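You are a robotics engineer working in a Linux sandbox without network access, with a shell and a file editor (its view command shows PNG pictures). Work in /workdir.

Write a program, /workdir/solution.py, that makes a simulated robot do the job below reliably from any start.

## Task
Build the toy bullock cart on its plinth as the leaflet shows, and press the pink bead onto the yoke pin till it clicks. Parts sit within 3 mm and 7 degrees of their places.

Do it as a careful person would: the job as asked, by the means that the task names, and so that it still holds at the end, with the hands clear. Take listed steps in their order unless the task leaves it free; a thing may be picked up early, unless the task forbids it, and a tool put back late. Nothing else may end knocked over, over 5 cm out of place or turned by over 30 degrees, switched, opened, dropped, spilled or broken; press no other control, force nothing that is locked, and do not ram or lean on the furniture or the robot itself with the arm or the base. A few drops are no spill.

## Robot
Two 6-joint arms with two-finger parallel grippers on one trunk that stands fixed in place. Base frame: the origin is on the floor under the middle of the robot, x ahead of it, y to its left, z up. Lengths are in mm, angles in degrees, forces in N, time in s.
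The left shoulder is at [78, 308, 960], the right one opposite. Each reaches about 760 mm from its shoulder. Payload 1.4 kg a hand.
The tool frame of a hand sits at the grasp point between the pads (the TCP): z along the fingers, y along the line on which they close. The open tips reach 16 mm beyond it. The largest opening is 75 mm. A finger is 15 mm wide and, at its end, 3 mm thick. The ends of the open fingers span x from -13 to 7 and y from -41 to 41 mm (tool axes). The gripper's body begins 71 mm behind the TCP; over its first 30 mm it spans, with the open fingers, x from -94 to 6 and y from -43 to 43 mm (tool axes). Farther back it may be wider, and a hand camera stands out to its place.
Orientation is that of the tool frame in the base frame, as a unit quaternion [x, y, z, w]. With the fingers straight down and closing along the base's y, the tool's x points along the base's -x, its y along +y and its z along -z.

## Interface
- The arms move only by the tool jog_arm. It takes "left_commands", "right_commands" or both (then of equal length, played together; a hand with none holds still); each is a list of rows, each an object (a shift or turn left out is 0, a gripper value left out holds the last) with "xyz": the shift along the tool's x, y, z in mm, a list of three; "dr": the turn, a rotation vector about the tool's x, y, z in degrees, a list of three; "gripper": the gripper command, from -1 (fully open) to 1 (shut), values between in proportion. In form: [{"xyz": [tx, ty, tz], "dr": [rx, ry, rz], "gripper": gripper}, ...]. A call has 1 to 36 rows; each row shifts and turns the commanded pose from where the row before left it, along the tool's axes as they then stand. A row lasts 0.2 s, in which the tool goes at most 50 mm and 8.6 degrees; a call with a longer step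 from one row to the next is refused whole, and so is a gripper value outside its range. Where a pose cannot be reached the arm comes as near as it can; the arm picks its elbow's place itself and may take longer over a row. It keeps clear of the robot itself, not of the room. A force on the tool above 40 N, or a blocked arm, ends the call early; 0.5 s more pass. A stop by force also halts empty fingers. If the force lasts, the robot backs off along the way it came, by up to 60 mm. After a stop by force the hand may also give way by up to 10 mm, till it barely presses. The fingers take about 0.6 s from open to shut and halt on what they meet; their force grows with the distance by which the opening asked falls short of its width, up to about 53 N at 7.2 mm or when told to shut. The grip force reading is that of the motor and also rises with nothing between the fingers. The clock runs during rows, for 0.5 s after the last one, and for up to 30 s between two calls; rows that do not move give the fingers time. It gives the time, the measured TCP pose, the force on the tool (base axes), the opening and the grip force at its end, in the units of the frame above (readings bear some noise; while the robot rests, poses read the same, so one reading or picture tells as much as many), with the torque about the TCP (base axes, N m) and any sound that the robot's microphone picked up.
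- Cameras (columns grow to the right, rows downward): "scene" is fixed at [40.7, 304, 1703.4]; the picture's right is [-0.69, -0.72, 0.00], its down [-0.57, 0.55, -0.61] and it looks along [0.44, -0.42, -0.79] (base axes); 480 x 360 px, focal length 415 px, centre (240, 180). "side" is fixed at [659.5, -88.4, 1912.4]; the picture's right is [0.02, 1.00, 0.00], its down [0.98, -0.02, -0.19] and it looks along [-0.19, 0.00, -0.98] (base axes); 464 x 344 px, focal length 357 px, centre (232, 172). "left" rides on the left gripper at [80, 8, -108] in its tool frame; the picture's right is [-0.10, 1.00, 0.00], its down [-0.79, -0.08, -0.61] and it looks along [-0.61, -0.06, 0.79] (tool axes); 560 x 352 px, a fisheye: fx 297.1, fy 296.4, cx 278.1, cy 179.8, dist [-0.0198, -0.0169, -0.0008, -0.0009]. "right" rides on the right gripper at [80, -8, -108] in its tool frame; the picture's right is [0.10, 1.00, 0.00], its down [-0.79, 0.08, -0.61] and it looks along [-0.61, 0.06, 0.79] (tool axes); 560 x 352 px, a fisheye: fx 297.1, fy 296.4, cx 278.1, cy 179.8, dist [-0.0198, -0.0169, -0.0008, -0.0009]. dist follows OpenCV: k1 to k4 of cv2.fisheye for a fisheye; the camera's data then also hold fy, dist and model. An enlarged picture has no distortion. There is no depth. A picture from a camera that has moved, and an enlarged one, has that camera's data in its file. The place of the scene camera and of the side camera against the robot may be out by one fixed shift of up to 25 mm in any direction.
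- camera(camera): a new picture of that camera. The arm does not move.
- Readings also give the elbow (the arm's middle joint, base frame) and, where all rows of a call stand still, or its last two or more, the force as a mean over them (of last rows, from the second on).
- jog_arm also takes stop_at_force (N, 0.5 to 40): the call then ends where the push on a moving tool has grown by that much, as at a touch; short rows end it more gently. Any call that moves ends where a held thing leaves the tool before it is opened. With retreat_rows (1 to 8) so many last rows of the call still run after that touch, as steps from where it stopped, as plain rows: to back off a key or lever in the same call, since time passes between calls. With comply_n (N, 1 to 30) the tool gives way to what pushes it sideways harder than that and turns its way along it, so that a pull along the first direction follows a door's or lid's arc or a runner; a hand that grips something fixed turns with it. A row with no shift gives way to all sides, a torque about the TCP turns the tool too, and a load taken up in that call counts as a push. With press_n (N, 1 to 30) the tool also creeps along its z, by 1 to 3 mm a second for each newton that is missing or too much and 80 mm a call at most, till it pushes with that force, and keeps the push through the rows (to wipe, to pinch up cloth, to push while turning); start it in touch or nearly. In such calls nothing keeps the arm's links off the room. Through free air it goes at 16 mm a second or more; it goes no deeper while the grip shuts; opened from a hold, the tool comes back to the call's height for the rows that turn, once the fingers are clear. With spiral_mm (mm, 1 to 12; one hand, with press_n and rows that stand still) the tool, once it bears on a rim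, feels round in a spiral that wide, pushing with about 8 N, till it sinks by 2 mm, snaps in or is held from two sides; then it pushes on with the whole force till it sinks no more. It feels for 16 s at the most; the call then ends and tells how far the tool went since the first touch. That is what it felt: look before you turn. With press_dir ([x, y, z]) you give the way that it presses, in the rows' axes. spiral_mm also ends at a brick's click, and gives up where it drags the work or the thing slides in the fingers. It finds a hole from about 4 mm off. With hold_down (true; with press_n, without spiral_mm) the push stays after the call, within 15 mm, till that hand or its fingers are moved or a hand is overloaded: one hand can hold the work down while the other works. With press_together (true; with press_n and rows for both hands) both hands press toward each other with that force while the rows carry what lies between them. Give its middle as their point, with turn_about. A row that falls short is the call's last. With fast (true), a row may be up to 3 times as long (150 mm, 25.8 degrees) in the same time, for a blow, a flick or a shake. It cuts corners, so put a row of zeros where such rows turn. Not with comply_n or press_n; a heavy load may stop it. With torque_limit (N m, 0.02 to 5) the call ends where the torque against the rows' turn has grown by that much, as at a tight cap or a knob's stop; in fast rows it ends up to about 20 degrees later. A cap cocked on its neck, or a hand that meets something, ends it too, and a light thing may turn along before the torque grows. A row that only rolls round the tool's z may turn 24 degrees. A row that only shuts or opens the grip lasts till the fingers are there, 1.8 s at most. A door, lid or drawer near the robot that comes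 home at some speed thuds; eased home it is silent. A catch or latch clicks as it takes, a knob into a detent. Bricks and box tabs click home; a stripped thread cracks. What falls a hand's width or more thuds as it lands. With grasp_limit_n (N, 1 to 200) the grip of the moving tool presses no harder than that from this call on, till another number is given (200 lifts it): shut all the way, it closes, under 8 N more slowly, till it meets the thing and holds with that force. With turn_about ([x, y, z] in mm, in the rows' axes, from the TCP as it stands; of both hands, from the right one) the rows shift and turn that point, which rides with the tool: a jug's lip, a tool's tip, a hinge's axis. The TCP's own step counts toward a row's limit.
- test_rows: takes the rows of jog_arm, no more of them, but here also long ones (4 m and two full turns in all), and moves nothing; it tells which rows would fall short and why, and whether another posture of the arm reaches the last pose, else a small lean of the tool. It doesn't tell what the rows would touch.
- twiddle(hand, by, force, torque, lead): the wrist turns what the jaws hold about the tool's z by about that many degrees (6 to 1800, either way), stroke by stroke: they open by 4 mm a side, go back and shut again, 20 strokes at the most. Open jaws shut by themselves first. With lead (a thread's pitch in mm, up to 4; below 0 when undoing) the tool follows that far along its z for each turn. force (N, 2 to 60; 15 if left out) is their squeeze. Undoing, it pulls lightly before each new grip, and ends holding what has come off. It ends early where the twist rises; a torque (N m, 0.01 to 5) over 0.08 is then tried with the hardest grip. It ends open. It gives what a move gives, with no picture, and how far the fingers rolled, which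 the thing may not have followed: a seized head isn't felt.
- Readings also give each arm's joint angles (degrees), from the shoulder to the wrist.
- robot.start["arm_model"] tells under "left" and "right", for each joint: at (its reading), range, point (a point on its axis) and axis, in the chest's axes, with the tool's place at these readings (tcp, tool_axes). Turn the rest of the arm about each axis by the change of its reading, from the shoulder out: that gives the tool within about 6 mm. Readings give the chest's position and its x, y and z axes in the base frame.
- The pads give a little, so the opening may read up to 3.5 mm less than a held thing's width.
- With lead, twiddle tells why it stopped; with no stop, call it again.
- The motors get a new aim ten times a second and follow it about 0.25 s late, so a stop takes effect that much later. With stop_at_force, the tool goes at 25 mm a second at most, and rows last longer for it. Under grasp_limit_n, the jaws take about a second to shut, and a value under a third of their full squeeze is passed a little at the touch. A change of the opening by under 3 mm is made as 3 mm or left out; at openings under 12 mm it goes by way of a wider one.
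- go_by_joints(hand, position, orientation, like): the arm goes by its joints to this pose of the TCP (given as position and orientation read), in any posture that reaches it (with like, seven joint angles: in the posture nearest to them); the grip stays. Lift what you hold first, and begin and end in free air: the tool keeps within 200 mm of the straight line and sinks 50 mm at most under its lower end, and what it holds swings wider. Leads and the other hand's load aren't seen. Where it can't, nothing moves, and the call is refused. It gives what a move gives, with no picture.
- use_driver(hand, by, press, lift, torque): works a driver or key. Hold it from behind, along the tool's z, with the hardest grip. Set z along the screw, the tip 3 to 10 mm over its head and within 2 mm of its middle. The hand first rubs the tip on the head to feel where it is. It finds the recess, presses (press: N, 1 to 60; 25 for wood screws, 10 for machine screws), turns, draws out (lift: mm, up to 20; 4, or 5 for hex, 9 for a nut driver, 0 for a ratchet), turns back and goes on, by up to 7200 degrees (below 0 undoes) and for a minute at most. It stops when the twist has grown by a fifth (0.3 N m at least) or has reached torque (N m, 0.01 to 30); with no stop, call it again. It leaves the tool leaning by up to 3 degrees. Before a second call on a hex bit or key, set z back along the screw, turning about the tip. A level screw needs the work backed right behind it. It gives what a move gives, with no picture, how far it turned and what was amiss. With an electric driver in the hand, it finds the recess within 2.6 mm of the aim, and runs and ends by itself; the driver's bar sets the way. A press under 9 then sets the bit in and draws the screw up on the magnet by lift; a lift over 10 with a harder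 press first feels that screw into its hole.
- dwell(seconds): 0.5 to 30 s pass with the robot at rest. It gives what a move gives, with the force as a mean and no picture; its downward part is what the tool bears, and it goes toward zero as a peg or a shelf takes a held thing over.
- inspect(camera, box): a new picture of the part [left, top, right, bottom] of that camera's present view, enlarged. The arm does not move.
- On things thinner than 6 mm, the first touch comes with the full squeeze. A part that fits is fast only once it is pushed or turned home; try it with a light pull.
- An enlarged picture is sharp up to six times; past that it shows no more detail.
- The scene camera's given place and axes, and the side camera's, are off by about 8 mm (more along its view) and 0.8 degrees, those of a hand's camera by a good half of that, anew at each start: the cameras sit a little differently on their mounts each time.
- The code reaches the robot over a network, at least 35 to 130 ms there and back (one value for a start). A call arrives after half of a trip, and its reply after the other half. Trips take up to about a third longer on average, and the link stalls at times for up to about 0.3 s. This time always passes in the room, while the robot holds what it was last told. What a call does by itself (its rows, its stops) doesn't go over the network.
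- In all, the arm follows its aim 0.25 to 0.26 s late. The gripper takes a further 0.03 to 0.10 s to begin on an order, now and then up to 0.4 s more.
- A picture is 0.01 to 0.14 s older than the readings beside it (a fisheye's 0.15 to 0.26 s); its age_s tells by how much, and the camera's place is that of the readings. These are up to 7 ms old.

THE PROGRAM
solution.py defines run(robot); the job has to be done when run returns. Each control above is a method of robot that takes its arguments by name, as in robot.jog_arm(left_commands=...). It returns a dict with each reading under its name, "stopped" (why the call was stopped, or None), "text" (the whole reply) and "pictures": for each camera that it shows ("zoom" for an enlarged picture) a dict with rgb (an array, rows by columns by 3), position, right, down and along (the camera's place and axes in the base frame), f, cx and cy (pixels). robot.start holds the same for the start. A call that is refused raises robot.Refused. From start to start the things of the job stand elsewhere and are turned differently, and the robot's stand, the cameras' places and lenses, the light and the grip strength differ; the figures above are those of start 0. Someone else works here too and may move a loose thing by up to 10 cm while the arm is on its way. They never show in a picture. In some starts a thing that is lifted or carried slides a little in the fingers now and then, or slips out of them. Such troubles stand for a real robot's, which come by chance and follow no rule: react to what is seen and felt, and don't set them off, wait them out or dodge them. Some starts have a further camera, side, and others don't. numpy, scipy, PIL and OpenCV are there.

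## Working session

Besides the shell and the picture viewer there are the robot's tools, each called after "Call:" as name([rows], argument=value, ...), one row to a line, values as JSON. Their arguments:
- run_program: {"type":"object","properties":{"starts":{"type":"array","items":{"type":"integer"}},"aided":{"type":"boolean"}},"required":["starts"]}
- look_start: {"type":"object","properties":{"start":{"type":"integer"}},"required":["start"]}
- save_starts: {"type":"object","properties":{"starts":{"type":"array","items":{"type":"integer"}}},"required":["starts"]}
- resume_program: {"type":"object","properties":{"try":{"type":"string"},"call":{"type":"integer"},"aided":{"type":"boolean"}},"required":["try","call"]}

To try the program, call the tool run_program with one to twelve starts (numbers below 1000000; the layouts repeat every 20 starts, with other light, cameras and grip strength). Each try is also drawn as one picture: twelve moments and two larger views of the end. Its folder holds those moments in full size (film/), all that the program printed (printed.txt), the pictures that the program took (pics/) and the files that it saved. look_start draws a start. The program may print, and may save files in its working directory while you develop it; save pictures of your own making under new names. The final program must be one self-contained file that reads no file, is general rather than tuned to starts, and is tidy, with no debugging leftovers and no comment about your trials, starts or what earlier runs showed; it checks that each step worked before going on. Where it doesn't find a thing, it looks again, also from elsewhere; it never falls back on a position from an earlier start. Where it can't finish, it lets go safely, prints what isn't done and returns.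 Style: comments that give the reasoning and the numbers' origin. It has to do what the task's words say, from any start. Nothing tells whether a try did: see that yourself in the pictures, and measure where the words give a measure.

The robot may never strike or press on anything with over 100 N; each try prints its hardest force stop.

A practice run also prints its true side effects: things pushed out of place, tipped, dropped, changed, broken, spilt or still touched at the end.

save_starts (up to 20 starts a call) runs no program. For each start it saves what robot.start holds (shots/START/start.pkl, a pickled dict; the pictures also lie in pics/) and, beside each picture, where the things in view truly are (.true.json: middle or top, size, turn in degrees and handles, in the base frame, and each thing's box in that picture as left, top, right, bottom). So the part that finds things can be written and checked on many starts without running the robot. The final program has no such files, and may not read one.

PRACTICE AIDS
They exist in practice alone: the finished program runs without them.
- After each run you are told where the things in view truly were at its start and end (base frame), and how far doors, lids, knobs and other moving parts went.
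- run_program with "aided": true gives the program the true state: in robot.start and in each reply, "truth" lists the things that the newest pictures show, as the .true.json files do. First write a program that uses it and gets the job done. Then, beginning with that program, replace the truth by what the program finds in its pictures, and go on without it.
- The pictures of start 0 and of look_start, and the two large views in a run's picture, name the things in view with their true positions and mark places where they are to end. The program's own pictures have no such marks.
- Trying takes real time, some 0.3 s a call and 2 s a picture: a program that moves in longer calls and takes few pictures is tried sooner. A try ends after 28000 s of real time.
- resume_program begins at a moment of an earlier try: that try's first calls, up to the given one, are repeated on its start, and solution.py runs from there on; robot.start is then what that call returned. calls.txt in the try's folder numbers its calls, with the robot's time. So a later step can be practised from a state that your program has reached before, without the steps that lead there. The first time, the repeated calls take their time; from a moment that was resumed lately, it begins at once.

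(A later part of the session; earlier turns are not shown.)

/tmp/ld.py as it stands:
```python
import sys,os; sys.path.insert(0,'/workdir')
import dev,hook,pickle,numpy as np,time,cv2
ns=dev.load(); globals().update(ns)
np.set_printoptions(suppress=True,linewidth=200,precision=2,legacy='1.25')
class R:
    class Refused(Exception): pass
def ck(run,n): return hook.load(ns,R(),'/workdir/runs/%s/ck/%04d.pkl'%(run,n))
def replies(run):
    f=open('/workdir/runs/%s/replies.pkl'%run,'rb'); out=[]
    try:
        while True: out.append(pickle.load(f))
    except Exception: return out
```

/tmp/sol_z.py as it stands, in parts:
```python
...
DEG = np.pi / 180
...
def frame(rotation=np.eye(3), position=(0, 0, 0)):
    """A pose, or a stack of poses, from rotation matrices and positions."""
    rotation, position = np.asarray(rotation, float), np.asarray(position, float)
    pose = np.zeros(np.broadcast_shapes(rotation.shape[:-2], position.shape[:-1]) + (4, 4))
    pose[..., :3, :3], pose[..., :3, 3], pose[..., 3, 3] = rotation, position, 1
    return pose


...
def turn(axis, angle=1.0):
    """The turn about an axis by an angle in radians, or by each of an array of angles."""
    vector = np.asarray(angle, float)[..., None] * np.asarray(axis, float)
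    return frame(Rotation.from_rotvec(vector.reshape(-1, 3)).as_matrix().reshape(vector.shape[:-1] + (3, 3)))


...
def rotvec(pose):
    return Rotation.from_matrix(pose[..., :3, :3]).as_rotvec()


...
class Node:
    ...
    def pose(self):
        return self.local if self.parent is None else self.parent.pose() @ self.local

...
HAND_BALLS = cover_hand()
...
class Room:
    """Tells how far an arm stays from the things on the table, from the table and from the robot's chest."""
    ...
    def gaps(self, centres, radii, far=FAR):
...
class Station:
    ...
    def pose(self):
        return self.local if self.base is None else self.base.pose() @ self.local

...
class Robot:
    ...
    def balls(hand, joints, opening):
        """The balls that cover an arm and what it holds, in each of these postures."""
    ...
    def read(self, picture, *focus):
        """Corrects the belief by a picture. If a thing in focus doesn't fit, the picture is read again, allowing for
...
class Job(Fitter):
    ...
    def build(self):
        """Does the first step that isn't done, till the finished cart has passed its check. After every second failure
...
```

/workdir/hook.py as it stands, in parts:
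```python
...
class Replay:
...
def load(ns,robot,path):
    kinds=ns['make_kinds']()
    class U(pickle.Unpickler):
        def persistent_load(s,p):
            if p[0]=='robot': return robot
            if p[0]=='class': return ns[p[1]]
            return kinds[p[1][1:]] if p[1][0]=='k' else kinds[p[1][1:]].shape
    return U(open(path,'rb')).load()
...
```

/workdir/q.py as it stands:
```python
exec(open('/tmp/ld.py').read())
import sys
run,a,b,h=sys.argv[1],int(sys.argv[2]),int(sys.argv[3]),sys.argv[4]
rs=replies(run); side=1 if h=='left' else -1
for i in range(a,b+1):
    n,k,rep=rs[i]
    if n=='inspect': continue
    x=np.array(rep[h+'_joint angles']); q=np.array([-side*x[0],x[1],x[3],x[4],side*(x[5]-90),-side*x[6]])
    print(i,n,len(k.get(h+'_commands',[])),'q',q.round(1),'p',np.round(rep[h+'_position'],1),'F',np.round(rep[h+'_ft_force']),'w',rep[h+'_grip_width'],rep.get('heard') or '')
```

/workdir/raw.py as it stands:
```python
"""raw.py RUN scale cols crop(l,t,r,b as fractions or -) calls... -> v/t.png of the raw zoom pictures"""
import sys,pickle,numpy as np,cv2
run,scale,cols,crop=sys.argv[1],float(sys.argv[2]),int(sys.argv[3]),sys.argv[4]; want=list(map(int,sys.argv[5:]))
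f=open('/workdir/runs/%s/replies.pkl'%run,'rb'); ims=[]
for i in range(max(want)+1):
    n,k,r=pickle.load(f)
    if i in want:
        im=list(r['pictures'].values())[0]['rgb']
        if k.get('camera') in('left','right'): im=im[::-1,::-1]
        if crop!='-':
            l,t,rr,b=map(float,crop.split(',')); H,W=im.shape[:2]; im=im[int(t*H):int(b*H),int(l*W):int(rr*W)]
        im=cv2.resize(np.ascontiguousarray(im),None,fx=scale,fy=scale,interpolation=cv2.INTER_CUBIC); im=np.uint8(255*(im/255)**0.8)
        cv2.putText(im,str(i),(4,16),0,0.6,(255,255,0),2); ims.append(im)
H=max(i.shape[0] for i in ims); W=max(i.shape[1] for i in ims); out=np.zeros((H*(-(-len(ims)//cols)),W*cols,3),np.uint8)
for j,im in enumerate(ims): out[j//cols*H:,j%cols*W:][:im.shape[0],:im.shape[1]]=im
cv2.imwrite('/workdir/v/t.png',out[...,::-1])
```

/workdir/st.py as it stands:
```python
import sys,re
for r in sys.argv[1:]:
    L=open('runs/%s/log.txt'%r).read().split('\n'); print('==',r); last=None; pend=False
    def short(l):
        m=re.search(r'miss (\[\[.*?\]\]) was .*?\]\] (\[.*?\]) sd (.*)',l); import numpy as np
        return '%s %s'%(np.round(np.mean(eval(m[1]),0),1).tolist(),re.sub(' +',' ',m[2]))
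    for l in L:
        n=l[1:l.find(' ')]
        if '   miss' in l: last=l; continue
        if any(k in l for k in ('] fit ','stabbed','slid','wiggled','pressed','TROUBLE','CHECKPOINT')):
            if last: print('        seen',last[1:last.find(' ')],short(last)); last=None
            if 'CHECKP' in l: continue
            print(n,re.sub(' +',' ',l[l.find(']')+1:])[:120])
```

```bash
cd /workdir; sed -n 857,936p runs/028_start33/log.txt | cut -c1-175; tail -22 runs/028_start33/log.txt | cut -c1-200
```

```text
[690 1272/1760]     look right j0 linch 0.72 bed 0.65
[690 1272/1760]    miss [[-0.72, 0.14, 0.42]] was [[-0.6, -0.0, 0.2]] [ 0.   5.  -1.8] sd [0.22 0.24 0.23]
[690 1272/1760] CHECKPOINT 690 5
[690 1272/1762]    tightness [0.9]
[690 1272/1762] pick linchpin left cost 27.6 via w 11.8 at [477. 474. 769.] z [ 0.41 -0.54 -0.73] grasp [-6. -6. -1.] q [ 40.  62.  78.  43. -43. -72.]
[692 1282/1769]     look left j0 linch 0.60
[692 1282/1769]     find linchpin True (array([481., 465., 756.]), array([ 0.  , -0.04,  1.  ])) ['339 0.80 126', '267 0.60 63']
[692 1282/1770]    tightness [0.5]
[692 1282/1770] pick linchpin left cost 1.8 direct w 11.8 at [481. 465. 773.] z [ 0.   -0.07 -1.  ] grasp [ 0.  1. 20.] q [ 28.  58.  67.  57.  -4. -64.]
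[694 1286/1773]     look left j0 linch 0.80
[696 1289/1775]     look left j0 linch 0.80
[696 1289/1775]       trim [[-5.4, -1.0, -8.9]] [ 0.    0.    2.09 -1.55  0.55  0.  ] False
[697 1291/1777]       trim [[-6.1, -1.2, -7.1]] [ 0.    0.    1.66 -0.84  0.62  0.  ] False
[698 1292/1778]       trim [[-3.2, -1.1, -3.5]] [ 0.    0.    0.86 -0.36  0.18  0.  ] False
[699 1294/1778]       trim [[-2.0, -0.3, -3.0]] [ 0.    0.    0.69 -0.5   0.23  0.  ] False
[700 1295/1779]       trim [[-2.8, -2.4, -2.6]] [ 0.    0.    0.73  0.   -0.18 -0.83] False
[701 1296/1780]       trim [[-3.5, 0.3, -2.7]] [0.   0.03 0.51 0.   0.64 0.  ] False
[703 1298/1782]     look left j3 linch 0.53
[703 1298/1782]       trim [[10.5, 10.7, 2.8]] [ 0.    0.   -1.34 -1.59  1.65  0.  ] False
[704 1299/1783]       trim [[-0.1, -0.3, 0.3]] [0. 0. 0. 0. 0. 0.] True
[705 1299/1784]     look left j0 linch 0.53
[705 1299/1784]       trim [[0.3, -0.1, 1.6]] [0. 0. 0. 0. 0. 0.] True
[705 1299/1784]   grasp error [ 0.2 -0.4 -1.6] [-11.5   2.7  -1.7]
[706 1301/1785]   width 0.0
[706 1301/1785] TROUBLE the fingers closed to 0 mm on the linchpin, not to 12 mm
[708 1304/1786] CHECKPOINT 708 5
[710 1306/1789]     look left j0 tray 0.00
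[710 1306/1789]     find linchpin True (array([486., 477., 747.]), array([0.54, 0.74, 0.41])) ['600 0.74 223', '447 0.64 116']
[710 1306/1789]    tightness [1.5]
[710 1306/1789] pick linchpin left cost 7.0 direct w 11.8 at [486. 483. 762.] z [ 0.18 -0.15 -0.97] grasp [12. -3. 14.] q [ 29.  64.  58.  55. -12. -18.]
[712 1310/1792]     look left j1 linch 0.70
[714 1313/1795]     look left j0 linch 0.63
[714 1313/1795]       trim [[1.1, -4.0, -5.9]] [ 0.    0.91  0.   -0.52 -1.46  0.  ] False
[715 1314/1796]       trim [[1.3, -0.8, -0.8]] [0. 0. 0. 0. 0. 0.] True
[715 1314/1796]   grasp error [-0.  -1.3  1.2] [-0.2 -0.6 -0.8]
[716 1316/1797]   width 10.4
[717 1318/1798] fit linchpin at [458.  99. 804.] z [-0.1  -0.9  -0.42] q [ -8.  46.  90.  43. -65.  90.]
[719 1323/1804]     look left j0 bed 0.62 linch 0.64
[719 1323/1804]    miss [[-3.21, 1.03, 29.57]] was [[-2.5, 1.8, 27.2]] [-3.9  2.9  0.1] sd [0.8  1.5  0.26]
[720 1327/1808]    views 47 [(8.2, [0.89, 0.22, -0.4]), (8.7, [0.7, -0.01, -0.71]), (8.8, [0.72, 0.4, -0.57])] took [ 0.89  0.22 -0.4 ]
[721 1327/1809]     look right j1 bed 0.67 linch 0.57
[721 1327/1809]    miss [[-7.21, 6.85, 28.66]] was [[-3.0, 1.1, 30.3]] [ 0.1 11.3 -0.7] sd [1.47 1.93 0.57]
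[722 1330/1812]       trim [[1.0, -0.2, -8.0]] [-0.02  0.    0.   -1.11  0.    0.38] False
[723 1332/1813]       trim [[-3.7, 1.2, -8.5]] [0. 0. 0. 0. 0. 0.] True
[724 1332/1815]     look left j0 bed 0.66 linch 0.63
[724 1332/1815]    miss [[4.76, -0.45, 21.35]] was [[3.8, 1.3, 19.4]] [ 1.8 -2.9  0. ] sd [0.38 0.82 0.16]
[725 1332/1817]     look right j1 bed 0.63 linch 0.61
[725 1332/1817]    miss [[3.78, 1.68, 22.33]] was [[4.8, -0.5, 21.3]] [ 5.1 -0.7 -0.3] sd [1.32 1.52 0.52]
[726 1337/1821]    views 51 [(10.2, [0.49, 0.49, -0.72]), (10.3, [-0.47, 0.79, -0.39]), (10.5, [-0.15, 0.54, -0.83])] took [ 0.49  0.49 -0.72]
[727 1337/1823]     look right j1 bed 0.83 linch 0.81
[727 1337/1823]    miss [[4.69, -0.27, 20.29]] was [[3.4, 1.5, 22.6]] [ 8.5 -0.7  0.5] sd [1.1  1.88 1.17]
[728 1340/1825]       trim [[-1.5, 0.7, -13.6]] [ 0.    0.    0.   -0.92  0.3   0.  ] False
[729 1341/1826]       trim [[-4.7, 0.6, -13.4]] [0. 0. 0. 0. 0. 0.] True
[730 1341/1828]     look left j0 bed 0.72 linch 0.64
[730 1341/1828]    miss [[5.24, 1.26, 27.5]] was [[4.3, 2.3, 24.4]] [ 3.8 -3.4 -0.4] sd [0.64 1.22 0.19]
[731 1341/1830]     look right j0 bed 0.83 linch 0.74
[731 1341/1830]    miss [[4.74, 1.96, 27.29]] was [[5.2, 1.3, 27.5]] [ 5.5 -2.4 -0.2] sd [0.62 0.98 0.27]
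[732 1344/1832]       trim [[-1.5, 0.1, -14.1]] [-0.01  1.02  0.   -1.18  0.    0.  ] False
[733 1345/1833]       trim [[-2.4, 0.1, -9.9]] [0. 0. 0. 0. 0. 0.] True
[734 1345/1835]     look left j0 bed 0.67 linch 0.66
[734 1345/1835]    miss [[2.89, 1.27, 21.09]] was [[2.0, 1.3, 20.9]] [ 1.4 -1.  -0.3] sd [0.4  0.71 0.16]
[735 1345/1837]     look right j0 bed 0.81 linch 0.81
[735 1345/1837]    miss [[2.45, 1.22, 20.51]] was [[2.9, 1.3, 21.1]] [ 2.7 -0.5 -0.3] sd [0.38 0.63 0.26]
[735 1345/1837]       trim [[-2.7, 0.4, -9.5]] [ 0.    0.    0.   -0.22  0.13  0.  ] False
[736 1348/1839]       trim [[-1.5, 1.1, -9.5]] [ 0.    0.    0.   -0.45  0.56  0.  ] False
[737 1349/1841]       trim [[-3.2, 0.6, -8.7]] [0. 0. 0. 0. 0. 0.] True
[738 1351/1845]    stabbed [[5.51, 3.09, 14.97]] lag [ 0.   3.2 -0.4 -1.1  0.   2. ]
[739 1358/1854]    wiggled [[4.33, 2.99, 14.46]]
[741 1360/1858]     look left j0 bed 0.69 linch 0.73
[741 1360/1858]    miss [[4.74, 4.53, 16.76]] was [[4.9, 2.4, 16.6]] [ 4.8 -0.4 -0.3] sd [0.82 1.13 0.32]
[742 1360/1860]     look right j0 bed 0.83 linch 0.78
[742 1360/1860]    miss [[4.89, 3.88, 16.86]] was [[4.7, 4.5, 16.8]] [ 5.6  0.  -0.5] sd [0.7  0.9  0.33]
[743 1368/1869]    views 52 [(9.8, [-0.42, 0.71, -0.57]), (10.4, [-0.47, 0.79, -0.4]), (11.2, [-0.15, 0.53, -0.83])] took [-0.42  0.71 -0.57]
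[744 1368/1871]     look right j0 bed 0.63 linch 0.74
[744 1368/1871]    miss [[5.21, 4.77, 18.29]] was [[5.4, 5.1, 17.9]] [ 6.9 -0.  -0.2] sd [0.93 0.79 0.39]
[745 1370/1873]       held up [-0.3  2.  -1.1  6.2 -1.   3.6]
[747 1372/1876] TROUBLE something holds the left arm up
[748 1374/1878] put linchpin at [417. 512. 746.] up [ 0.87 -0.5   0.  ] z [-0.06  0.06 -1.  ]
[751 1385/1890]     look left j0 linch 0.86
[755 1391/1896]     look left j0 linch 0.73
[1280 2309/3396]     look right j0 bead 0.76 bed 0.73
[1280 2309/3396]    miss [[0.53, -0.69, 1.76]] was [[0.8, -0.7, 2.0]] [-3.5 -2.9 -0.5] sd [0.19 0.24 0.21]
[1280 2309/3397]    tightness [0.0]
[1280 2309/3397] pick bead right cost 3.1 direct w 15.1 at [553. -51. 843.] z [ 0.4   0.46 -0.8 ] grasp [-5.  5. 18.] q [ 23.  47.  73.  26.  16. -24.]
[1283 2319/3407]     look right j0 bead 0.82
[1285 2322/3412]     look right j0 bead 0.76
[1285 2322/3412]       trim [[-0.0, 3.1, -2.2]] [ 0.    0.    0.92 -1.62  1.    0.  ] False
[1286 2324/3413]       trim [[1.6, 2.0, 1.0]] [ 0.    0.04  0.   -0.64  0.42  0.  ] False
[1287 2325/3415]       trim [[-0.1, -0.4, -0.5]] [0. 0. 0. 0. 0. 0.] True
[1287 2325/3415]   grasp error [ 0.6 -0.2  0.2] [ 0.1 -0.2  0.8]
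[1288 2326/3418]   width 13.7
[1288 2326/3418] fit bead at [557. -46. 822.] z [ 0.39  0.52 -0.76] q [ 23.  45.  77.  21.  19. -23.]
[1289 2328/3425]    pressed 11 [[0.6, -3.47, -3.0]] True
[1294 2335/3442]     look right j0 bead 0.83 bed 0.79
[1294 2335/3442]    miss [[-0.03, -0.03, 0.27]] was [[0.0, 0.0, 0.0]] [-0.5  0.1 -0.6] sd [0.23 0.39 0.32]
[1294 2335/3442] TROUBLE a move of the right arm ended early: stopped in row 4 (right hand): the arm was blocked; the commanded pose is now the measured one
[1294 2335/3442] CHECKPOINT 1294 17
[1294 2335/3442] CHECKPOINT 1294 18
[1296 2340/3452]     look right j1 stake 0.68 stake 0.79 stake 0.82 stake 0.70 stake 0.67 stake 0.67 rail 0.80 rail 0.78 yoke 0.76 plint 0.63 bullo 0.65 churn 0.79 bead 0.85 linch 0.76 bullo 0.68 bed 
[1296 2340/3452]    unsure wheel 0.61 [[3.5, -1.8, 2.0]] 4
[1298 2347/3461]     look left j0 plint 0.74 wheel 0.74 linch 0.74
[1298 2347/3461] DONE
```

```bash
cd /workdir; python raw.py 028_start33 0.7 4 - 694 696 703 705 734 735 741 744; python q.py 028_start33 693 706 left; python q.py 028_start33 1287 1293 right; cat > /tmp/a5.py <<'E'
exec(open('/tmp/ld.py').read())
rs=replies('028_start33')
for i in (1289,1290):
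    n,k,r=rs[i]; T=np.eye(4)
    for row in k['right_commands']:
        T=T@frame(turn(np.array(row.get('dr',[0,0,0]))*DEG)[:3,:3],row.get('xyz',[0,0,0])); print('   ',T[:3,3].round(1),(rotvec(T)/DEG).round(1))
    print(r['text'][:100], r['stopped'],r['t'])
print(rs[1288][2]['t'])
E
python /tmp/a5.py
```

```text
693 jog_arm 10 q [ 28.1  55.1  60.8  65.5  -5.  -63.4] p [489.1 468.2 822.6] F [1. 0. 1.] w 25.2 
695 jog_arm 11 q [ 27.5  58.1  65.   58.1  -3.7 -64.1] p [489.2 466.8 779.1] F [-1.  0.  2.] w 25.2 
697 jog_arm 4 q [ 27.5  58.   65.6  57.2  -3.8 -64.1] p [490.  466.4 777.1] F [ 2.  2. -1.] w 25.2 
698 jog_arm 4 q [ 27.5  58.   66.4  56.7  -3.4 -64.1] p [487.5 466.2 773.7] F [-2.  0. -0.] w 25.2 
699 jog_arm 4 q [ 27.4  58.   66.5  56.9  -3.2 -64.1] p [486.3 466.2 773. ] F [-4. -2.  1.] w 25.2 
700 jog_arm 4 q [ 27.5  58.   66.5  56.5  -3.  -64.1] p [487.1 467.3 772.7] F [1. 0. 0.] w 25.2 
701 jog_arm 3 q [ 27.4  58.   66.6  56.6  -3.6 -64.8] p [487.5 465.4 772.9] F [-1. -1. -0.] w 25.2 
702 jog_arm 3 q [ 27.4  58.   67.2  56.5  -3.  -64.8] p [484.  465.7 770.2] F [-4. -2. -0.] w 25.2 
704 jog_arm 4 q [ 27.4  58.   66.   54.7  -1.4 -64.8] p [495.  476.1 773. ] F [ 1.  1. -0.] w 25.2 
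706 jog_arm 3 q [ 27.4  58.   66.   54.8  -1.4 -64.8] p [495.  475.9 773. ] F [-3. -1.  0.] w 0.0 
1287 jog_arm 4 q [ 23.5  46.3  75.5  23.1  17.1 -23. ] p [555.8 -49.1 846.7] F [-1. -0.  0.] w 29.4 
1288 jog_arm 3 q [ 23.6  46.3  75.5  23.   17.  -22.9] p [555.8 -48.4 846.9] F [3. 1. 0.] w 13.7 
1289 jog_arm 8 q [ 23.5  46.6  75.7  23.2  16.7 -23. ] p [553.8 -50.8 841.6] F [ 2.  0. 13.] w 13.7 
1290 jog_arm 4 q [ 23.4  46.3  75.9  22.6  17.  -23. ] p [556.1 -50.3 844.6] F [-1.  0.  3.] w 13.7 snap
1291 dwell 0 q [ 23.4  46.3  75.9  22.6  17.  -23. ] p [556.3 -50.1 845. ] F [-0. -1.  1.] w 13.7 
1292 jog_arm 3 q [ 23.4  46.3  75.9  22.6  17.  -23. ] p [556.4 -50.4 844.9] F [-2. -1.  1.] w 33.9 
1293 jog_arm 8 q [ 22.2  39.1  81.2  26.3  17.5 -24.4] p [534.3 -71.3 871.6] F [ 5.  2. -1.] w 33.9 
    [13.9  2.9  4.6] [-0.5  2.2  0.7]
    [27.7  6.1  8.8] [-1.1  4.5  1.5]
    [41.5  9.3 12.4] [-1.6  6.7  2.2]
    [55.3 12.7 15.6] [-2.2  8.9  2.9]
    [69.  16.3 18.3] [-2.7 11.2  3.5]
    [82.6 20.  20.5] [-3.3 13.4  4.2]
    [96.1 23.8 22.2] [-3.9 15.7  4.9]
    [96.1 23.8 22.2] [-3.9 15.7  4.9]
t: 2328.5
left_position: [122.8, 531.7, 1039.3]
left_orientation: [-0.608, 0.789, 0.051, 0.068]
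left None 2328.5
    [12.4  2.   4.7] [-0.5  2.2  0.6]
    [24.8  4.1  8.9] [-1.   4.4  1.2]
    [37.2  6.4 12.7] [-1.5  6.5  1.8]
    [37.2  6.4 12.7] [-1.5  6.5  1.8]
t: 2330.4
left_position: [123.1, 531.7, 1039.1]
left_orientation: [-0.607, 0.79, 0.051, 0.068]
left_ stopped in row 4 (right hand): the arm was blocked; the commanded pose is now the measured one 2330.4
2326.3
```

View /workdir/v/t.png

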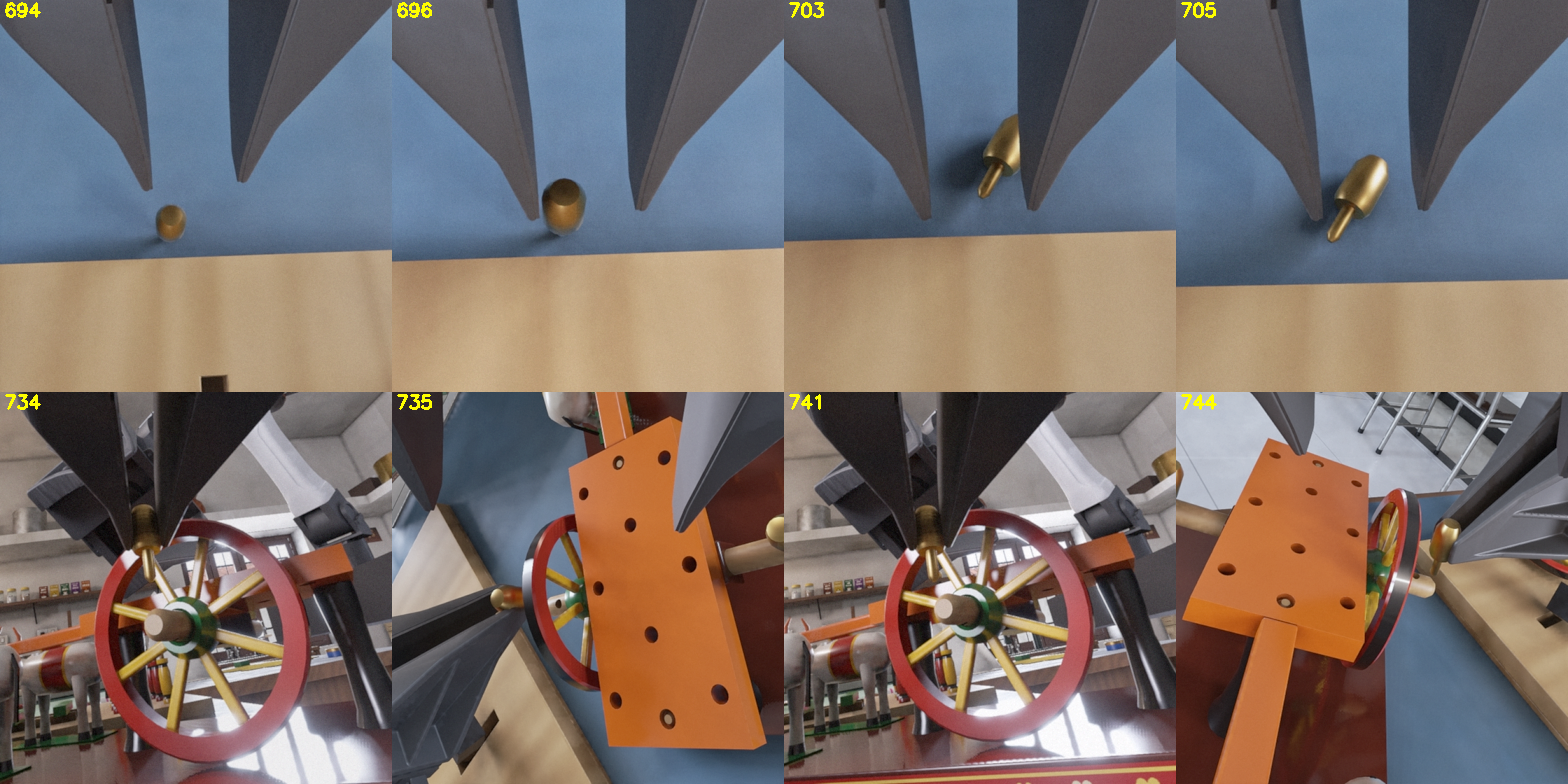

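```bash
cd /workdir; sed -n 586,612p runs/028_start33/log.txt | cut -c1-175; python q.py 028_start33 476 481 right; cat >> /tmp/ld.py <<'E'
def after(run,c,upto):
    rob=hook.Replay(run,upto)
    for _ in range(c): pickle.load(rob.f)
    rob.n=c; job=hook.load(ns,rob,'/workdir/runs/%s/ck/%04d.pkl'%(run,c)); ns['log']=lambda *w:None
    try: job.build()
    except EOFError as e: print('  end',e)
    return job
def nearest(job,hand,without=None,n=3,joints=None):
    room=Room(job.world,without); q=hand.joints if joints is None else joints
    c,r=job.balls(hand,q[None],hand.width); g=np.array([room.gaps(c[:,k:k+1],r[k:k+1])[0] for k in range(len(HAND_BALLS)+6)])
    for k in np.argsort(g)[:n]: print('   ball',HAND_BALLS[k].round() if k<len(HAND_BALLS) else 'arm%d'%(k-len(HAND_BALLS)),'at',c[0,k].round(),'gap %.1f'%g[k])
E
cat > /tmp/a6.py <<'E'
exec(open('/tmp/ld.py').read())
job=after('028_start33',708,742); h=job.hands[0]; nearest(job,h,h.held,4); print(h.camera.pose()[:3,3], job.world.left_tray.pose()[:3,3])
import glob; cs=sorted(int(f[-8:-4]) for f in glob.glob('/workdir/runs/028_start33/ck/*.pkl')); print(cs)
job=after('028_start33',max(c for c in cs if c<=475),479); h=job.hands[1]; nearest(job,h,None,4)
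E
timeout 500 python /tmp/a6.py
```

```text
[473 883/1283] CHECKPOINT 473 1
[475 887/1288]     look right j0 bullo 0.15
[475 887/1289]     find bullock True (array([490., -93., 763.]), array([-0.59, -0.76, -0.26])) ['6747 0.73 3175']
[475 887/1293]    tightness [1.5]
[475 887/1293] pick bullock right cost 15.9 via w 28.3 at [466. -92. 771.] z [ 0.6   0.41 -0.69] grasp [-6. 11. 54.] q [  30.   38.  134.  -39.    5. -103.]
[477 898/1302]     look right j0 bullo 0.72
[479 901/1305]     look right j0 bullo 0.68
[479 901/1305]       trim [[-1.1, 2.1, -3.1]] [ 0.    0.65  0.   -0.67  0.83  0.  ] False
[480 903/1306] TROUBLE a move of the right arm ended early: stopped in row 4 (right hand): the force on the tool passed its limit at 40 N (the readings are from after the stop
[482 906/1309] CHECKPOINT 482 1
[484 909/1313]     look right j0 
[484 909/1314]     find bullock True (array([490., -94., 764.]), array([-0.58, -0.75, -0.31])) ['8679 0.71 3300', '11035 0.71 3293']
[484 909/1317]    tightness [0.6]
[484 909/1317] pick bullock left cost 16.4 via w 28.2 at [464. -87. 771.] z [ 0.74 -0.02 -0.67] grasp [-11.  11.  50.] q [-54.  62.  69.  15.  35.   6.]
[487 926/1328]     look left j0 bullo 0.54
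[489 929/1332]     look left j0 tray 0.43 bullo 0.50
[489 929/1332]       trim [[8.0, 1.5, -1.9]] [ 0.76  0.47  0.   -1.79  0.    0.  ] False
[490 932/1334]       nudge blocked [ 0.7  0.5 -1.7  1.9 -0.1  0. ]
[492 932/1337]     look left j1 bullo 0.51
[492 932/1337]       trim [[7.6, 3.0, 3.0]] [ 0.59  0.    0.   -1.15  0.93  0.  ] False
[493 934/1339]       nudge blocked [ 0.9  0.3 -1.6  1.7 -0.2 -0.2]
[495 935/1341]     look left j0 bullo 0.48
[495 935/1341]       trim [[7.2, 3.6, 3.0]] [ 0.58  0.    0.   -1.    1.02  0.  ] False
[496 937/1343]       nudge blocked [ 0.8  0.3 -1.4  1.5 -0.  -0.1]
[497 938/1343] TROUBLE the fingers do not get round the bullock
[501 945/1351]     look left j3 plint 0.57 bullo 0.77 wheel 0.12
[501 945/1351] CHECKPOINT 501 1
476 jog_arm 26 q [  29.4   27.6  142.3  -37.1    4.8 -103.4] p [ 448.8 -114.1  805.7] F [ 2. -0.  3.] w 42.6 
478 jog_arm 10 q [  31.2   38.5  134.6  -40.6    1.9 -102.5] p [471.1 -94.7 774.8] F [-3. -3.  3.] w 42.6 
480 jog_arm 4 q [  31.1   39.3  134.7  -41.4    2.  -102.7] p [470.4 -95.5 770.4] F [-0. -0.  1.] w 42.6 
481 jog_arm 3 q [  31.1   39.2  134.6  -42.1    2.2 -102.7] p [472.3 -93.6 773.7] F [-1.  0.  1.] w 51.5 
  end 
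   ball [  84.   -6. -114.   21.    0.] at [477. 237. 767.] gap -9.4
   ball [  84.    6. -114.   21.    0.] at [489. 236. 768.] gap -8.5
   ball [  72.   -6. -114.   21.    0.] at [476. 235. 779.] gap 2.3
   ball [  72.    6. -114.   21.    0.] at [487. 234. 780.] gap 3.3
[489.98 224.32 781.99] [537.57 316.65 755.86]
[0, 39, 67, 93, 109, 174, 201, 277, 335, 371, 401, 414, 473, 482, 501, 577, 613, 640, 645, 647, 649, 690, 708, 757, 809, 821, 858, 888, 916, 945, 970, 1031, 1064, 1104, 1142, 1191, 1241, 1294]
  end 
   ball [ 5.  1. 11.  3.  1.] at [ 468. -106.  750.] gap 1.8
   ball [ 5.  0. 14.  3.  1.] at [ 470. -104.  748.] gap 2.3
   ball [5. 1. 7. 3. 1.] at [ 466. -108.  752.] gap 2.6
   ball [-6.  0. 14.  3.  1.] at [463. -96. 746.] gap 3.6
```

```bash
cd /workdir; python st.py 028_start29 028_start33 2>&1 | cut -c1-260 | grep -v "^ *wheel" | head -70
```

```text
== 028_start29
65  TROUBLE the bullock slipped out of the right hand
93  fit bullock at [427. -19. 749.] z [ 0.42 -0.38 -0.82] q [ 47. 51. 72. 55. -35. 61.]
        seen 124 [1.0, 1.8, 10.0] [ 0.1 -0.3 -0.4]
125  stabbed [[-0.1, 0.22, 0.16], [-0.1, 0.77, 0.17]] lag [ 0. 1.4 0. -0.9 -0. -0.1]
        seen 131 [0.4, -0.0, 0.7] [ 0.1 0.2 -0.5]
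147  fit bullock at [452. 52. 750.] z [ 0.39 0.11 -0.91] q [ 42. 46. 82. 28. -11. 63.]
        seen 160 [1.6, 2.8, 15.2] [-0. 0.4 0.4]
161  stabbed [[0.15, 1.61, 4.16], [0.16, 1.1, 5.38]] lag [ 0. 1.8 -0.3 -1.8 -0. 0. ]
163  wiggled [[-1.95, 0.0, 1.88], [-1.94, -0.26, 3.49]]
        seen 170 [1.8, 2.3, 10.9] [-0.7 0.7 0.2]
172  stabbed [[-0.09, 0.19, -0.54], [-0.07, 0.03, 1.01]] lag [ 0. 1.4 0.2 -1.2 0.1 0. ]
        seen 178 [0.5, -0.2, 0.2] [-0.1 0.4 -0.2]
187  fit bed at [314. 60. 806.] z [-0.08 0.02 -1. ] q [-41. 37. 94. 56. -4. -20.]
        seen 196 [1.9, -0.3, 16.3] [-1.1 -0.7 -0. ]
200  stabbed [[-0.74, 0.47, 0.72], [-0.73, 0.7, 1.91]] lag [ 0.1 1.8 0.4 -0.9 -0.2 0. ]
        seen 206 [-0.5, 0.2, 0.0] [-0.2 -0.2 -0. ]
216  fit wheel at [327. 100. 798.] z [-0.05 -0.07 -1. ] q [-26. 30. 100. 54. -6. -5.]
        seen 224 [-1.7, 1.2, 43.4] [-1.5 -5.3 -0.3]
226  stabbed [[0.94, 1.22, 29.71]] lag [-0.4 1.1 -0.6 -0.8 -0.7 -0.5]
        seen 228 [0.2, 0.5, 30.4] [-1.1 -7.1 -0.6]
229  slid [[0.5, -1.38, 4.94]] lag [-0.5 1.4 -1. 0.4 -0.7 -0.8]
        seen 231 [0.4, 0.5, 3.0] [-0.3 -3.3 -0.3]
232  slid [[-0.19, 0.36, 0.06]] lag [-0.4 1.3 -1. 0.1 -1.1 -0.6]
        seen 238 [-0.6, 0.1, 1.2] [-1. -0. -1.5]
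245  fit wheel at [299. 23. 798.] z [ 0.07 0.07 -0.99] q [-52. 44. 76. 61. 2. -33.]
        seen 248 [5.0, -4.4, 80.2] [-2. 1.7 1. ]
249  TROUBLE a move of the right arm ended early: right hand out of reach, approached as far as the arm can
250  fit wheel at [299. 22. 799.] z [ 0.07 0.08 -0.99] q [-52. 45. 73. 66. 5. -30.]
        seen 252 [0.5, -2.7, 67.7] [-0. 4.9 -0.1]
253  TROUBLE a move of the right arm ended early: right hand out of reach, approached as far as the arm can
268  fit wheel at [299. 23. 799.] z [ 0.04 0.08 -1. ] q [-54. 41. 83. 60. 1. -33.]
        seen 270 [7.8, -2.8, 74.9] [-1. 3. 0.7]
271  TROUBLE a move of the right arm ended early: right hand out of reach, approached as far as the arm can
272  fit wheel at [299. 22. 799.] z [ 0.03 0.08 -1. ] q [-53. 41. 81. 63. 3. -32.]
        seen 274 [1.2, 1.7, 64.9] [-0.2 4.9 0.1]
275  TROUBLE a move of the right arm ended early: right hand out of reach, approached as far as the arm can
275  TROUBLE giving up on wheel
289  fit linchpin at [292. 4. 805.] z [-0.05 -0.11 -0.99] q [-53. 35. 93. 52. -9. 58.]
        seen 291 [-0.9, -10.7, 33.7] [-2.5 1.7 1.5]
292  TROUBLE a move of the right arm ended early: right hand out of reach, approached as far as the arm can
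293  fit linchpin at [292. 4. 805.] z [-0.05 -0.11 -0.99] q [-53. 34. 94. 52. -6. 59.]
        seen 317 [4.2, -2.8, 18.1] [0.1 0.4 2.5]
323  stabbed [[-1.19, 2.12, 1.7]] lag [ 0.1 1.6 0.4 -0.9 -0.3 -0. ]
        seen 335 [4.3, -3.1, 20.0] [ 1.6 -2.4 1.1]
337  stabbed [[0.01, 1.39, 3.44]] lag [-0. 1.8 0.8 -1.2 -0.1 -0.1]
        seen 355 [1.8, -2.3, 18.8] [-0.3 -0.5 -0.2]
356  stabbed [[-1.4, 1.93, 0.98]] lag [-0. 1.6 0.6 -0.8 -0.2 0.1]
        seen 376 [1.8, -3.6, 17.8] [-1.8 0. 3.6]
378  stabbed [[-1.19, 0.35, -0.73]] lag [ 0.1 1.4 0.4 -0.5 -0.1 -0. ]
        seen 384 [-0.4, 0.2, 0.5] [1.1 1.6 3.5]
391  fit linchpin at [330. 115. 804.] z [-0.04 -0.09 -1. ] q [-23. 23. 113. 48. -6. -92.]
        seen 411 [2.5, -1.5, 18.3] [ 0.1 -1.1 -0.4]
413  stabbed [[-0.44, -1.24, 8.51]] lag [ 0.1 2.6 1.1 -2. 0.2 0. ]
414  wiggled [[3.76, 0.86, 7.28]]
        seen 426 [5.1, -0.8, 20.9] [ 1.4 -0.6 -3.3]
428  stabbed [[-0.41, -0.69, -1.02]] lag [ 0.1 1. 0.9 -0.7 -0. -0. ]
        seen 434 [-0.0, -0.2, -0.3] [-2.2 2.9 -3.6]
445  fit driver at [332. 52. 816.] z [ 0.07 0.06 -1. ] q [52. 45. 69. 59. -2. 10.]
        seen 468 [0.6, 0.2, 13.4] [-0.1 0.5 -2.6]
475  stabbed [[-0.69, -0.62, 7.5]] lag [ 0. 2.1 0.9 -1.7 -0.1 0. ]
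476  wiggled [[-0.68, -0.56, 7.93]]
        seen 486 [1.2, 1.8, 16.4] [ 0.5 0.5 -4. ]
487  stabbed [[-0.19, 0.33, 2.71]] lag [ 0.1 1.3 1.2 -1.5 -0. 0.1]
        seen 489 [0.1, 0.2, 3.4] [-0.6 0.6 -4. ]
490  wiggled [[0.22, -0.02, -0.49]]
        seen 496 [-0.1, -0.3, 0.4] [ 0.2 0.7 -4. ]
515  fit churn at [291. 66. 815.] z [ 0.26 0.77 -0.58] q [ 53. 15. 140. -30. 13. -11.]
        seen 524 [0.9, 0.4, 12.5] [-1. -1. -0.1]
526  stabbed [[-1.2, 1.59, 0.66]] lag [-0.1 1.2 0.7 -0.6 0. -0.1]
```

```bash
cd /workdir; sed -n 360,495p runs/028_start29/log.txt | grep -v "look " | cut -c1-150
```

```text
[293 561/826] fit linchpin at [292.   4. 805.] z [-0.05 -0.11 -0.99] q [-53.  34.  94.  52.  -6.  59.]
[295 563/828]    miss [[-3.21, 2.66, 36.4]] was [[-1.1, 2.2, 37.0]] [0.  1.1 0.2] sd [1.15 1.68 1.26]
[296 566/831]    views 20 [(7.6, [0.22, 0.81, -0.55]), (7.6, [0.0, 0.92, -0.39]), (7.7, [0.0, 0.83, -0.55])] took [ 0.22  0.81 -0.55]
[297 566/833]    miss [[-1.08, 2.57, 35.1]] was [[-2.8, 2.5, 35.9]] [-0.6  0.5  0.2] sd [0.94 0.84 0.31]
[298 568/834]       trim [[-0.3, -3.9, -11.9]] [ 0.    0.    0.   -1.55 -0.76  0.  ] False
[299 569/835]       trim [[-3.9, 0.9, -11.3]] [ 0.    0.    0.   -0.28 -0.74 -0.04] False
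[300 570/836]       trim [[-4.5, 3.3, -11.1]] [ 0.    0.    0.    0.   -0.3  -1.48] False
[301 572/838]       trim [[-3.0, 3.4, -11.1]] [0. 0. 0. 0. 0. 0.] True
[302 572/839]    miss [[3.81, -3.55, 24.91]] was [[3.9, -2.3, 22.1]] [-1.4 -0.7  1. ] sd [1.43 1.48 0.48]
[303 572/841]    miss [[3.68, -4.96, 22.07]] was [[3.8, -3.6, 24.9]] [-1.8 -0.9  1.3] sd [1.96 1.95 0.83]
[304 577/845]    views 21 [(11.1, [-0.23, 0.89, -0.39]), (11.2, [-0.21, 0.81, -0.56]), (11.4, [0.01, 0.92, -0.39])] took [-0.23  0.89 -0.39]
[305 577/847]    miss [[3.88, -5.64, 22.88]] was [[3.7, -5.0, 22.1]] [-2.6 -0.9  1.4] sd [2.27 1.6  0.34]
[305 577/847]       trim [[-1.8, 6.6, -11.9]] [ 0.    0.    0.65 -0.32  0.74  0.  ] False
[306 579/848]       trim [[-4.2, 6.1, -11.2]] [0.05 0.   0.62 0.   0.   0.  ] False
[307 580/849]       trim [[-0.1, 0.0, -7.3]] [ 0.    0.    0.05 -0.66  0.   -0.02] False
[308 582/850]       trim [[-1.4, 1.6, -7.6]] [ 0.    0.    0.   -0.25  0.   -0.37] False
[309 583/851]       trim [[-2.1, 2.7, -8.0]] [0. 0. 0. 0. 0. 0.] True
[310 583/853]    miss [[1.86, -1.42, 21.46]] was [[2.9, -1.8, 19.0]] [-3.1  0.2  1.3] sd [0.78 0.77 0.4 ]
[311 583/855]    miss [[1.87, -2.38, 18.21]] was [[1.9, -1.4, 21.5]] [-3.3 -1.5  1.3] sd [1.36 1.47 0.63]
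[312 585/856]       trim [[-2.0, -0.7, -14.2]] [ 0.   0.   0.  -1.  -0.6  0. ] False
[313 587/857]       trim [[-2.8, 2.4, -14.4]] [ 0.    1.13  0.   -0.7   0.   -2.08] False
[314 588/858]       trim [[-1.0, 1.1, -7.8]] [ 0.    0.    0.   -0.39  0.   -0.26] False
[315 589/859]       trim [[-2.6, 2.1, -7.6]] [0. 0. 0. 0. 0. 0.] True
[316 589/861]    miss [[3.84, -2.49, 19.19]] was [[3.1, -1.1, 18.6]] [0.2 0.9 2.5] sd [0.96 1.41 0.43]
[317 589/862]    miss [[4.16, -2.75, 18.12]] was [[3.8, -2.5, 19.2]] [0.1 0.4 2.5] sd [1.04 1.54 0.2 ]
[317 589/862]       trim [[-3.0, 4.0, -7.1]] [ 0.    0.    0.    0.4   0.   -0.17] False
[318 592/864]       trim [[-1.0, 1.1, -7.5]] [ 0.    0.    0.   -0.39  0.   -0.39] False
[319 593/865]       trim [[-3.2, 3.0, -7.2]] [ 0.    0.    0.03  0.    0.   -1.85] False
[320 594/866]       trim [[-2.7, 2.0, -7.4]] [ 0.    0.    0.04  0.   -0.28  0.  ] False
[321 596/867]       trim [[-1.3, 2.9, -7.2]] [0.   0.   0.02 0.   0.19 0.  ] False
[322 597/868]       trim [[-1.9, 2.4, -7.3]] [0. 0. 0. 0. 0. 0.] True
[323 600/870]    stabbed [[-1.19, 2.12, 1.7]] lag [ 0.1  1.6  0.4 -0.9 -0.3 -0. ]
[324 600/872]    miss [[-1.24, -0.44, 12.0]] was [[-1.6, 1.7, 2.2]] [-7.3  2.6  4.5] sd [0.43 0.67 0.87]
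[325 600/874]    miss [[-1.3, -1.55, 9.77]] was [[-1.2, -0.4, 12.0]] [-7.3  3.1  4.3] sd [0.58 0.56 0.3 ]
[327 602/877]    miss [[1.22, -1.32, 12.38]] was [[2.1, -1.1, 10.8]] [0.8 1.4 4.2] sd [0.6  0.63 0.91]
[328 602/879]    miss [[1.3, -1.26, 10.43]] was [[1.2, -1.3, 12.4]] [0.7 1.3 4.1] sd [0.55 0.6  0.27]
[329 607/884]    views 23 [(13.8, [0.36, 0.61, -0.7]), (14.2, [0.51, 0.5, -0.7]), (14.4, [0.62, 0.35, -0.7])] took [ 0.36  0.61 -0.7 ]
[330 607/886]    miss [[2.21, 1.57, 14.13]] was [[1.0, -1.0, 10.7]] [-0.5  3.4  4.1] sd [0.74 1.49 1.23]
[331 610/890]       trim [[-1.3, -1.1, -11.2]] [ 0.    0.    0.05 -1.02 -0.5   0.  ] False
[332 611/892]       trim [[-1.9, 0.9, -10.4]] [ 0.    0.    0.   -0.5  -0.31  0.  ] False
[333 613/893]       trim [[-3.0, 4.0, -10.1]] [0. 0. 0. 0. 0. 0.] True
[334 613/895]    miss [[3.29, -5.88, 20.14]] was [[4.2, -2.7, 21.1]] [ 0.4 -2.1  1.2] sd [2.18 1.47 0.75]
[335 613/897]    miss [[4.27, -3.06, 19.97]] was [[3.3, -5.9, 20.1]] [ 1.6 -2.4  1.1] sd [5.7  5.88 4.7 ]
[335 613/897]       trim [[-3.0, 4.3, -9.0]] [ 0.    0.    0.    0.    0.32 -2.38] False
[336 616/901]       trim [[-2.4, 3.0, -9.1]] [0. 0. 0. 0. 0. 0.] True
[337 618/906]    stabbed [[0.01, 1.39, 3.44]] lag [-0.   1.8  0.8 -1.2 -0.1 -0.1]
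[338 618/908]    miss [[-1.13, -2.97, 13.92]] was [[-0.3, 1.1, 3.5]] [-7.4 -1.1  3.1] sd [1.36 1.61 1.75]
[339 618/911]    miss [[-0.79, -4.86, 11.75]] was [[-1.1, -3.0, 13.9]] [-7.5 -1.4  3. ] sd [1.95 0.51 0.54]
[341 622/918]    miss [[1.44, -5.69, 11.41]] was [[1.8, -4.5, 8.3]] [-1.5 -2.5  3.2] sd [2.26 0.8  0.91]
[342 622/921]    miss [[1.42, -5.73, 11.33]] was [[1.4, -5.7, 11.4]] [-1.4 -2.3  3.1] sd [2.29 0.84 0.85]
[343 625/925]       trim [[-0.7, 1.1, -14.1]] [ 0.01  0.    0.   -0.91  0.    0.  ] False
[344 626/927]       trim [[-1.5, 2.5, -14.6]] [ 0.04  1.18  0.   -0.62  0.    0.  ] False
[345 627/929]       trim [[-2.0, 3.1, -10.6]] [0. 0. 0. 0. 0. 0.] True
[346 627/931]    miss [[1.8, -3.38, 22.01]] was [[1.7, -1.9, 21.7]] [ 0.3 -0.3  0.1] sd [1.34 0.91 0.78]
[347 627/934]    miss [[2.09, -2.92, 18.4]] was [[1.8, -3.4, 22.0]] [ 3.8 -0.7  0. ] sd [2.24 2.38 2.05]
[348 630/937]       trim [[-2.1, 0.7, -12.5]] [ 0.    0.    0.   -0.65 -0.34  0.  ] False
[349 632/939]       trim [[-3.2, 4.2, -11.5]] [0. 0. 0. 0. 0. 0.] True
[350 632/940]    miss [[2.03, -5.27, 21.84]] was [[3.2, -3.2, 22.5]] [-1.5 -0.5  0.3] sd [2.24 1.21 1.09]
[351 632/942]    miss [[1.92, -4.17, 22.46]] was [[2.0, -5.3, 21.8]] [-0.9 -0.5  0.4] sd [1.74 0.92 0.32]
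[351 632/942]       trim [[-1.7, 4.6, -11.5]] [0.   1.04 0.02 0.   0.42 0.  ] False
[352 634/944]       trim [[-1.8, 1.9, -7.9]] [ 0.    0.    0.    0.   -0.17  0.86] False
[353 636/946]       trim [[-2.2, 2.6, -7.8]] [0. 0. 0. 0. 0. 0.] True
[354 636/947]    miss [[1.64, -2.35, 18.98]] was [[1.7, -2.0, 18.8]] [-0.6 -0.3 -0.2] sd [1.   0.75 0.45]
[355 636/949]    miss [[1.75, -2.27, 18.84]] was [[1.6, -2.4, 19.0]] [-0.3 -0.5 -0.2] sd [0.94 0.8  0.3 ]
[355 636/949]       trim [[-2.2, 2.8, -7.9]] [0. 0. 0. 0. 0. 0.] True
[356 639/952]    stabbed [[-1.4, 1.93, 0.98]] lag [-0.   1.6  0.6 -0.8 -0.2  0.1]
[357 639/953]    miss [[-1.04, 0.59, 11.78]] was [[-1.8, 1.5, 2.1]] [-8.5  1.2 -0.5] sd [0.42 0.65 0.82]
[358 639/956]    miss [[-1.1, 0.5, 10.97]] was [[-1.0, 0.6, 11.8]] [-8.1  1.1 -0.5] sd [0.49 0.72 0.75]
[360 642/960]    miss [[0.25, 0.93, 7.63]] was [[-0.2, 0.5, 7.6]] [-0.   1.  -0.5] sd [0.53 0.55 0.95]
[361 642/962]    miss [[0.22, -1.04, 2.79]] was [[0.3, 0.9, 7.6]] [ 7.2  4.1 -0.6] sd [0.95 1.25 1.24]
[362 651/972]    views 23 [(19.9, [0.25, 0.95, -0.21]), (20.0, [0.5, 0.5, -0.7]), (20.0, [-0.14, 0.54, -0.83])] took [ 0.25  0.95 -0.21]
[363 651/974]    miss [[0.54, -2.88, 7.21]] was [[0.5, -1.2, 3.4]] [ 8.5  2.  -0.3] sd [1.39 1.82 0.44]
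[364 654/977]       trim [[-1.1, -3.7, -13.2]] [ 0.    0.    0.   -1.58 -0.96  0.  ] False
[365 655/978]       trim [[-2.4, 1.0, -13.5]] [ 0.    0.    0.   -0.63 -0.34  0.  ] False
[366 656/979]       trim [[-3.0, 3.5, -13.7]] [0. 0. 0. 0. 0. 0.] True
[367 656/981]    miss [[3.54, -1.31, 26.53]] was [[3.8, -3.5, 24.7]] [-9.9 -1.7 -0.8] sd [1.67 1.85 0.92]
[368 656/984]    miss [[3.1, -3.09, 24.2]] was [[3.5, -1.3, 26.5]] [-10.   -1.7  -0.8] sd [2.16 1.51 0.26]
[369 660/986]       trim [[-2.6, -2.4, -12.8]] [ 0.    0.    0.   -1.11 -1.03  0.  ] False
[370 661/987]       trim [[-4.9, 3.5, -12.6]] [ 0.    0.    0.    0.   -0.37 -1.16] False
[371 662/988]       trim [[-3.7, 2.9, -12.2]] [0. 0. 0. 0. 0. 0.] True
[372 662/989]    miss [[4.83, -5.26, 23.75]] was [[4.2, -2.6, 23.2]] [-2.3 -0.6  1. ] sd [2.32 2.04 0.5 ]
[373 662/991]    miss [[4.71, -5.72, 22.73]] was [[4.8, -5.3, 23.8]] [-2.5 -0.8  1. ] sd [2.5  2.01 0.19]
[373 662/991]       trim [[-3.1, 5.9, -11.7]] [ 0.    1.1   0.    0.    0.67 -2.76] False
[374 664/993]       trim [[-1.6, 2.8, -7.2]] [0. 0. 0. 0. 0. 0.] True
[375 664/994]    miss [[1.88, -3.35, 18.66]] was [[2.3, -3.2, 18.3]] [-1.8  0.2  3.6] sd [1.46 0.82 0.42]
[376 664/996]    miss [[1.84, -3.57, 17.8]] was [[1.9, -3.4, 18.7]] [-1.8  0.   3.6] sd [1.53 0.84 0.17]
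[376 664/996]       trim [[-1.1, 2.9, -6.8]] [0.   0.   0.03 0.   0.27 0.  ] False
[377 666/997]       trim [[-1.7, 1.9, -6.9]] [0. 0. 0. 0. 0. 0.] True
[378 669/1000]    stabbed [[-1.19, 0.35, -0.73]] lag [ 0.1  1.4  0.4 -0.5 -0.1 -0. ]
[379 669/1002]    miss [[-0.38, 0.66, 0.58]] was [[-1.9, 0.2, -1.1]] [-0.8  1.1  3.6] sd [0.48 0.42 0.87]
[380 669/1004]    miss [[-0.19, 0.33, -0.1]] was [[-0.4, 0.7, 0.6]] [-0.6  0.9  3.5] sd [0.31 0.42 0.23]
[383 673/1009]    miss [[-0.43, 0.14, 0.83]] was [[-0.0, -0.0, 0.0]] [1.3 1.6 3.5] sd [0.28 0.37 0.68]
[384 673/1010]    miss [[-0.41, 0.17, 0.49]] was [[-0.4, 0.1, 0.8]] [1.1 1.6 3.5] sd [0.21 0.27 0.22]
[384 673/1010] CHECKPOINT 384 5
[384 673/1011]    tightness [0.1]
```

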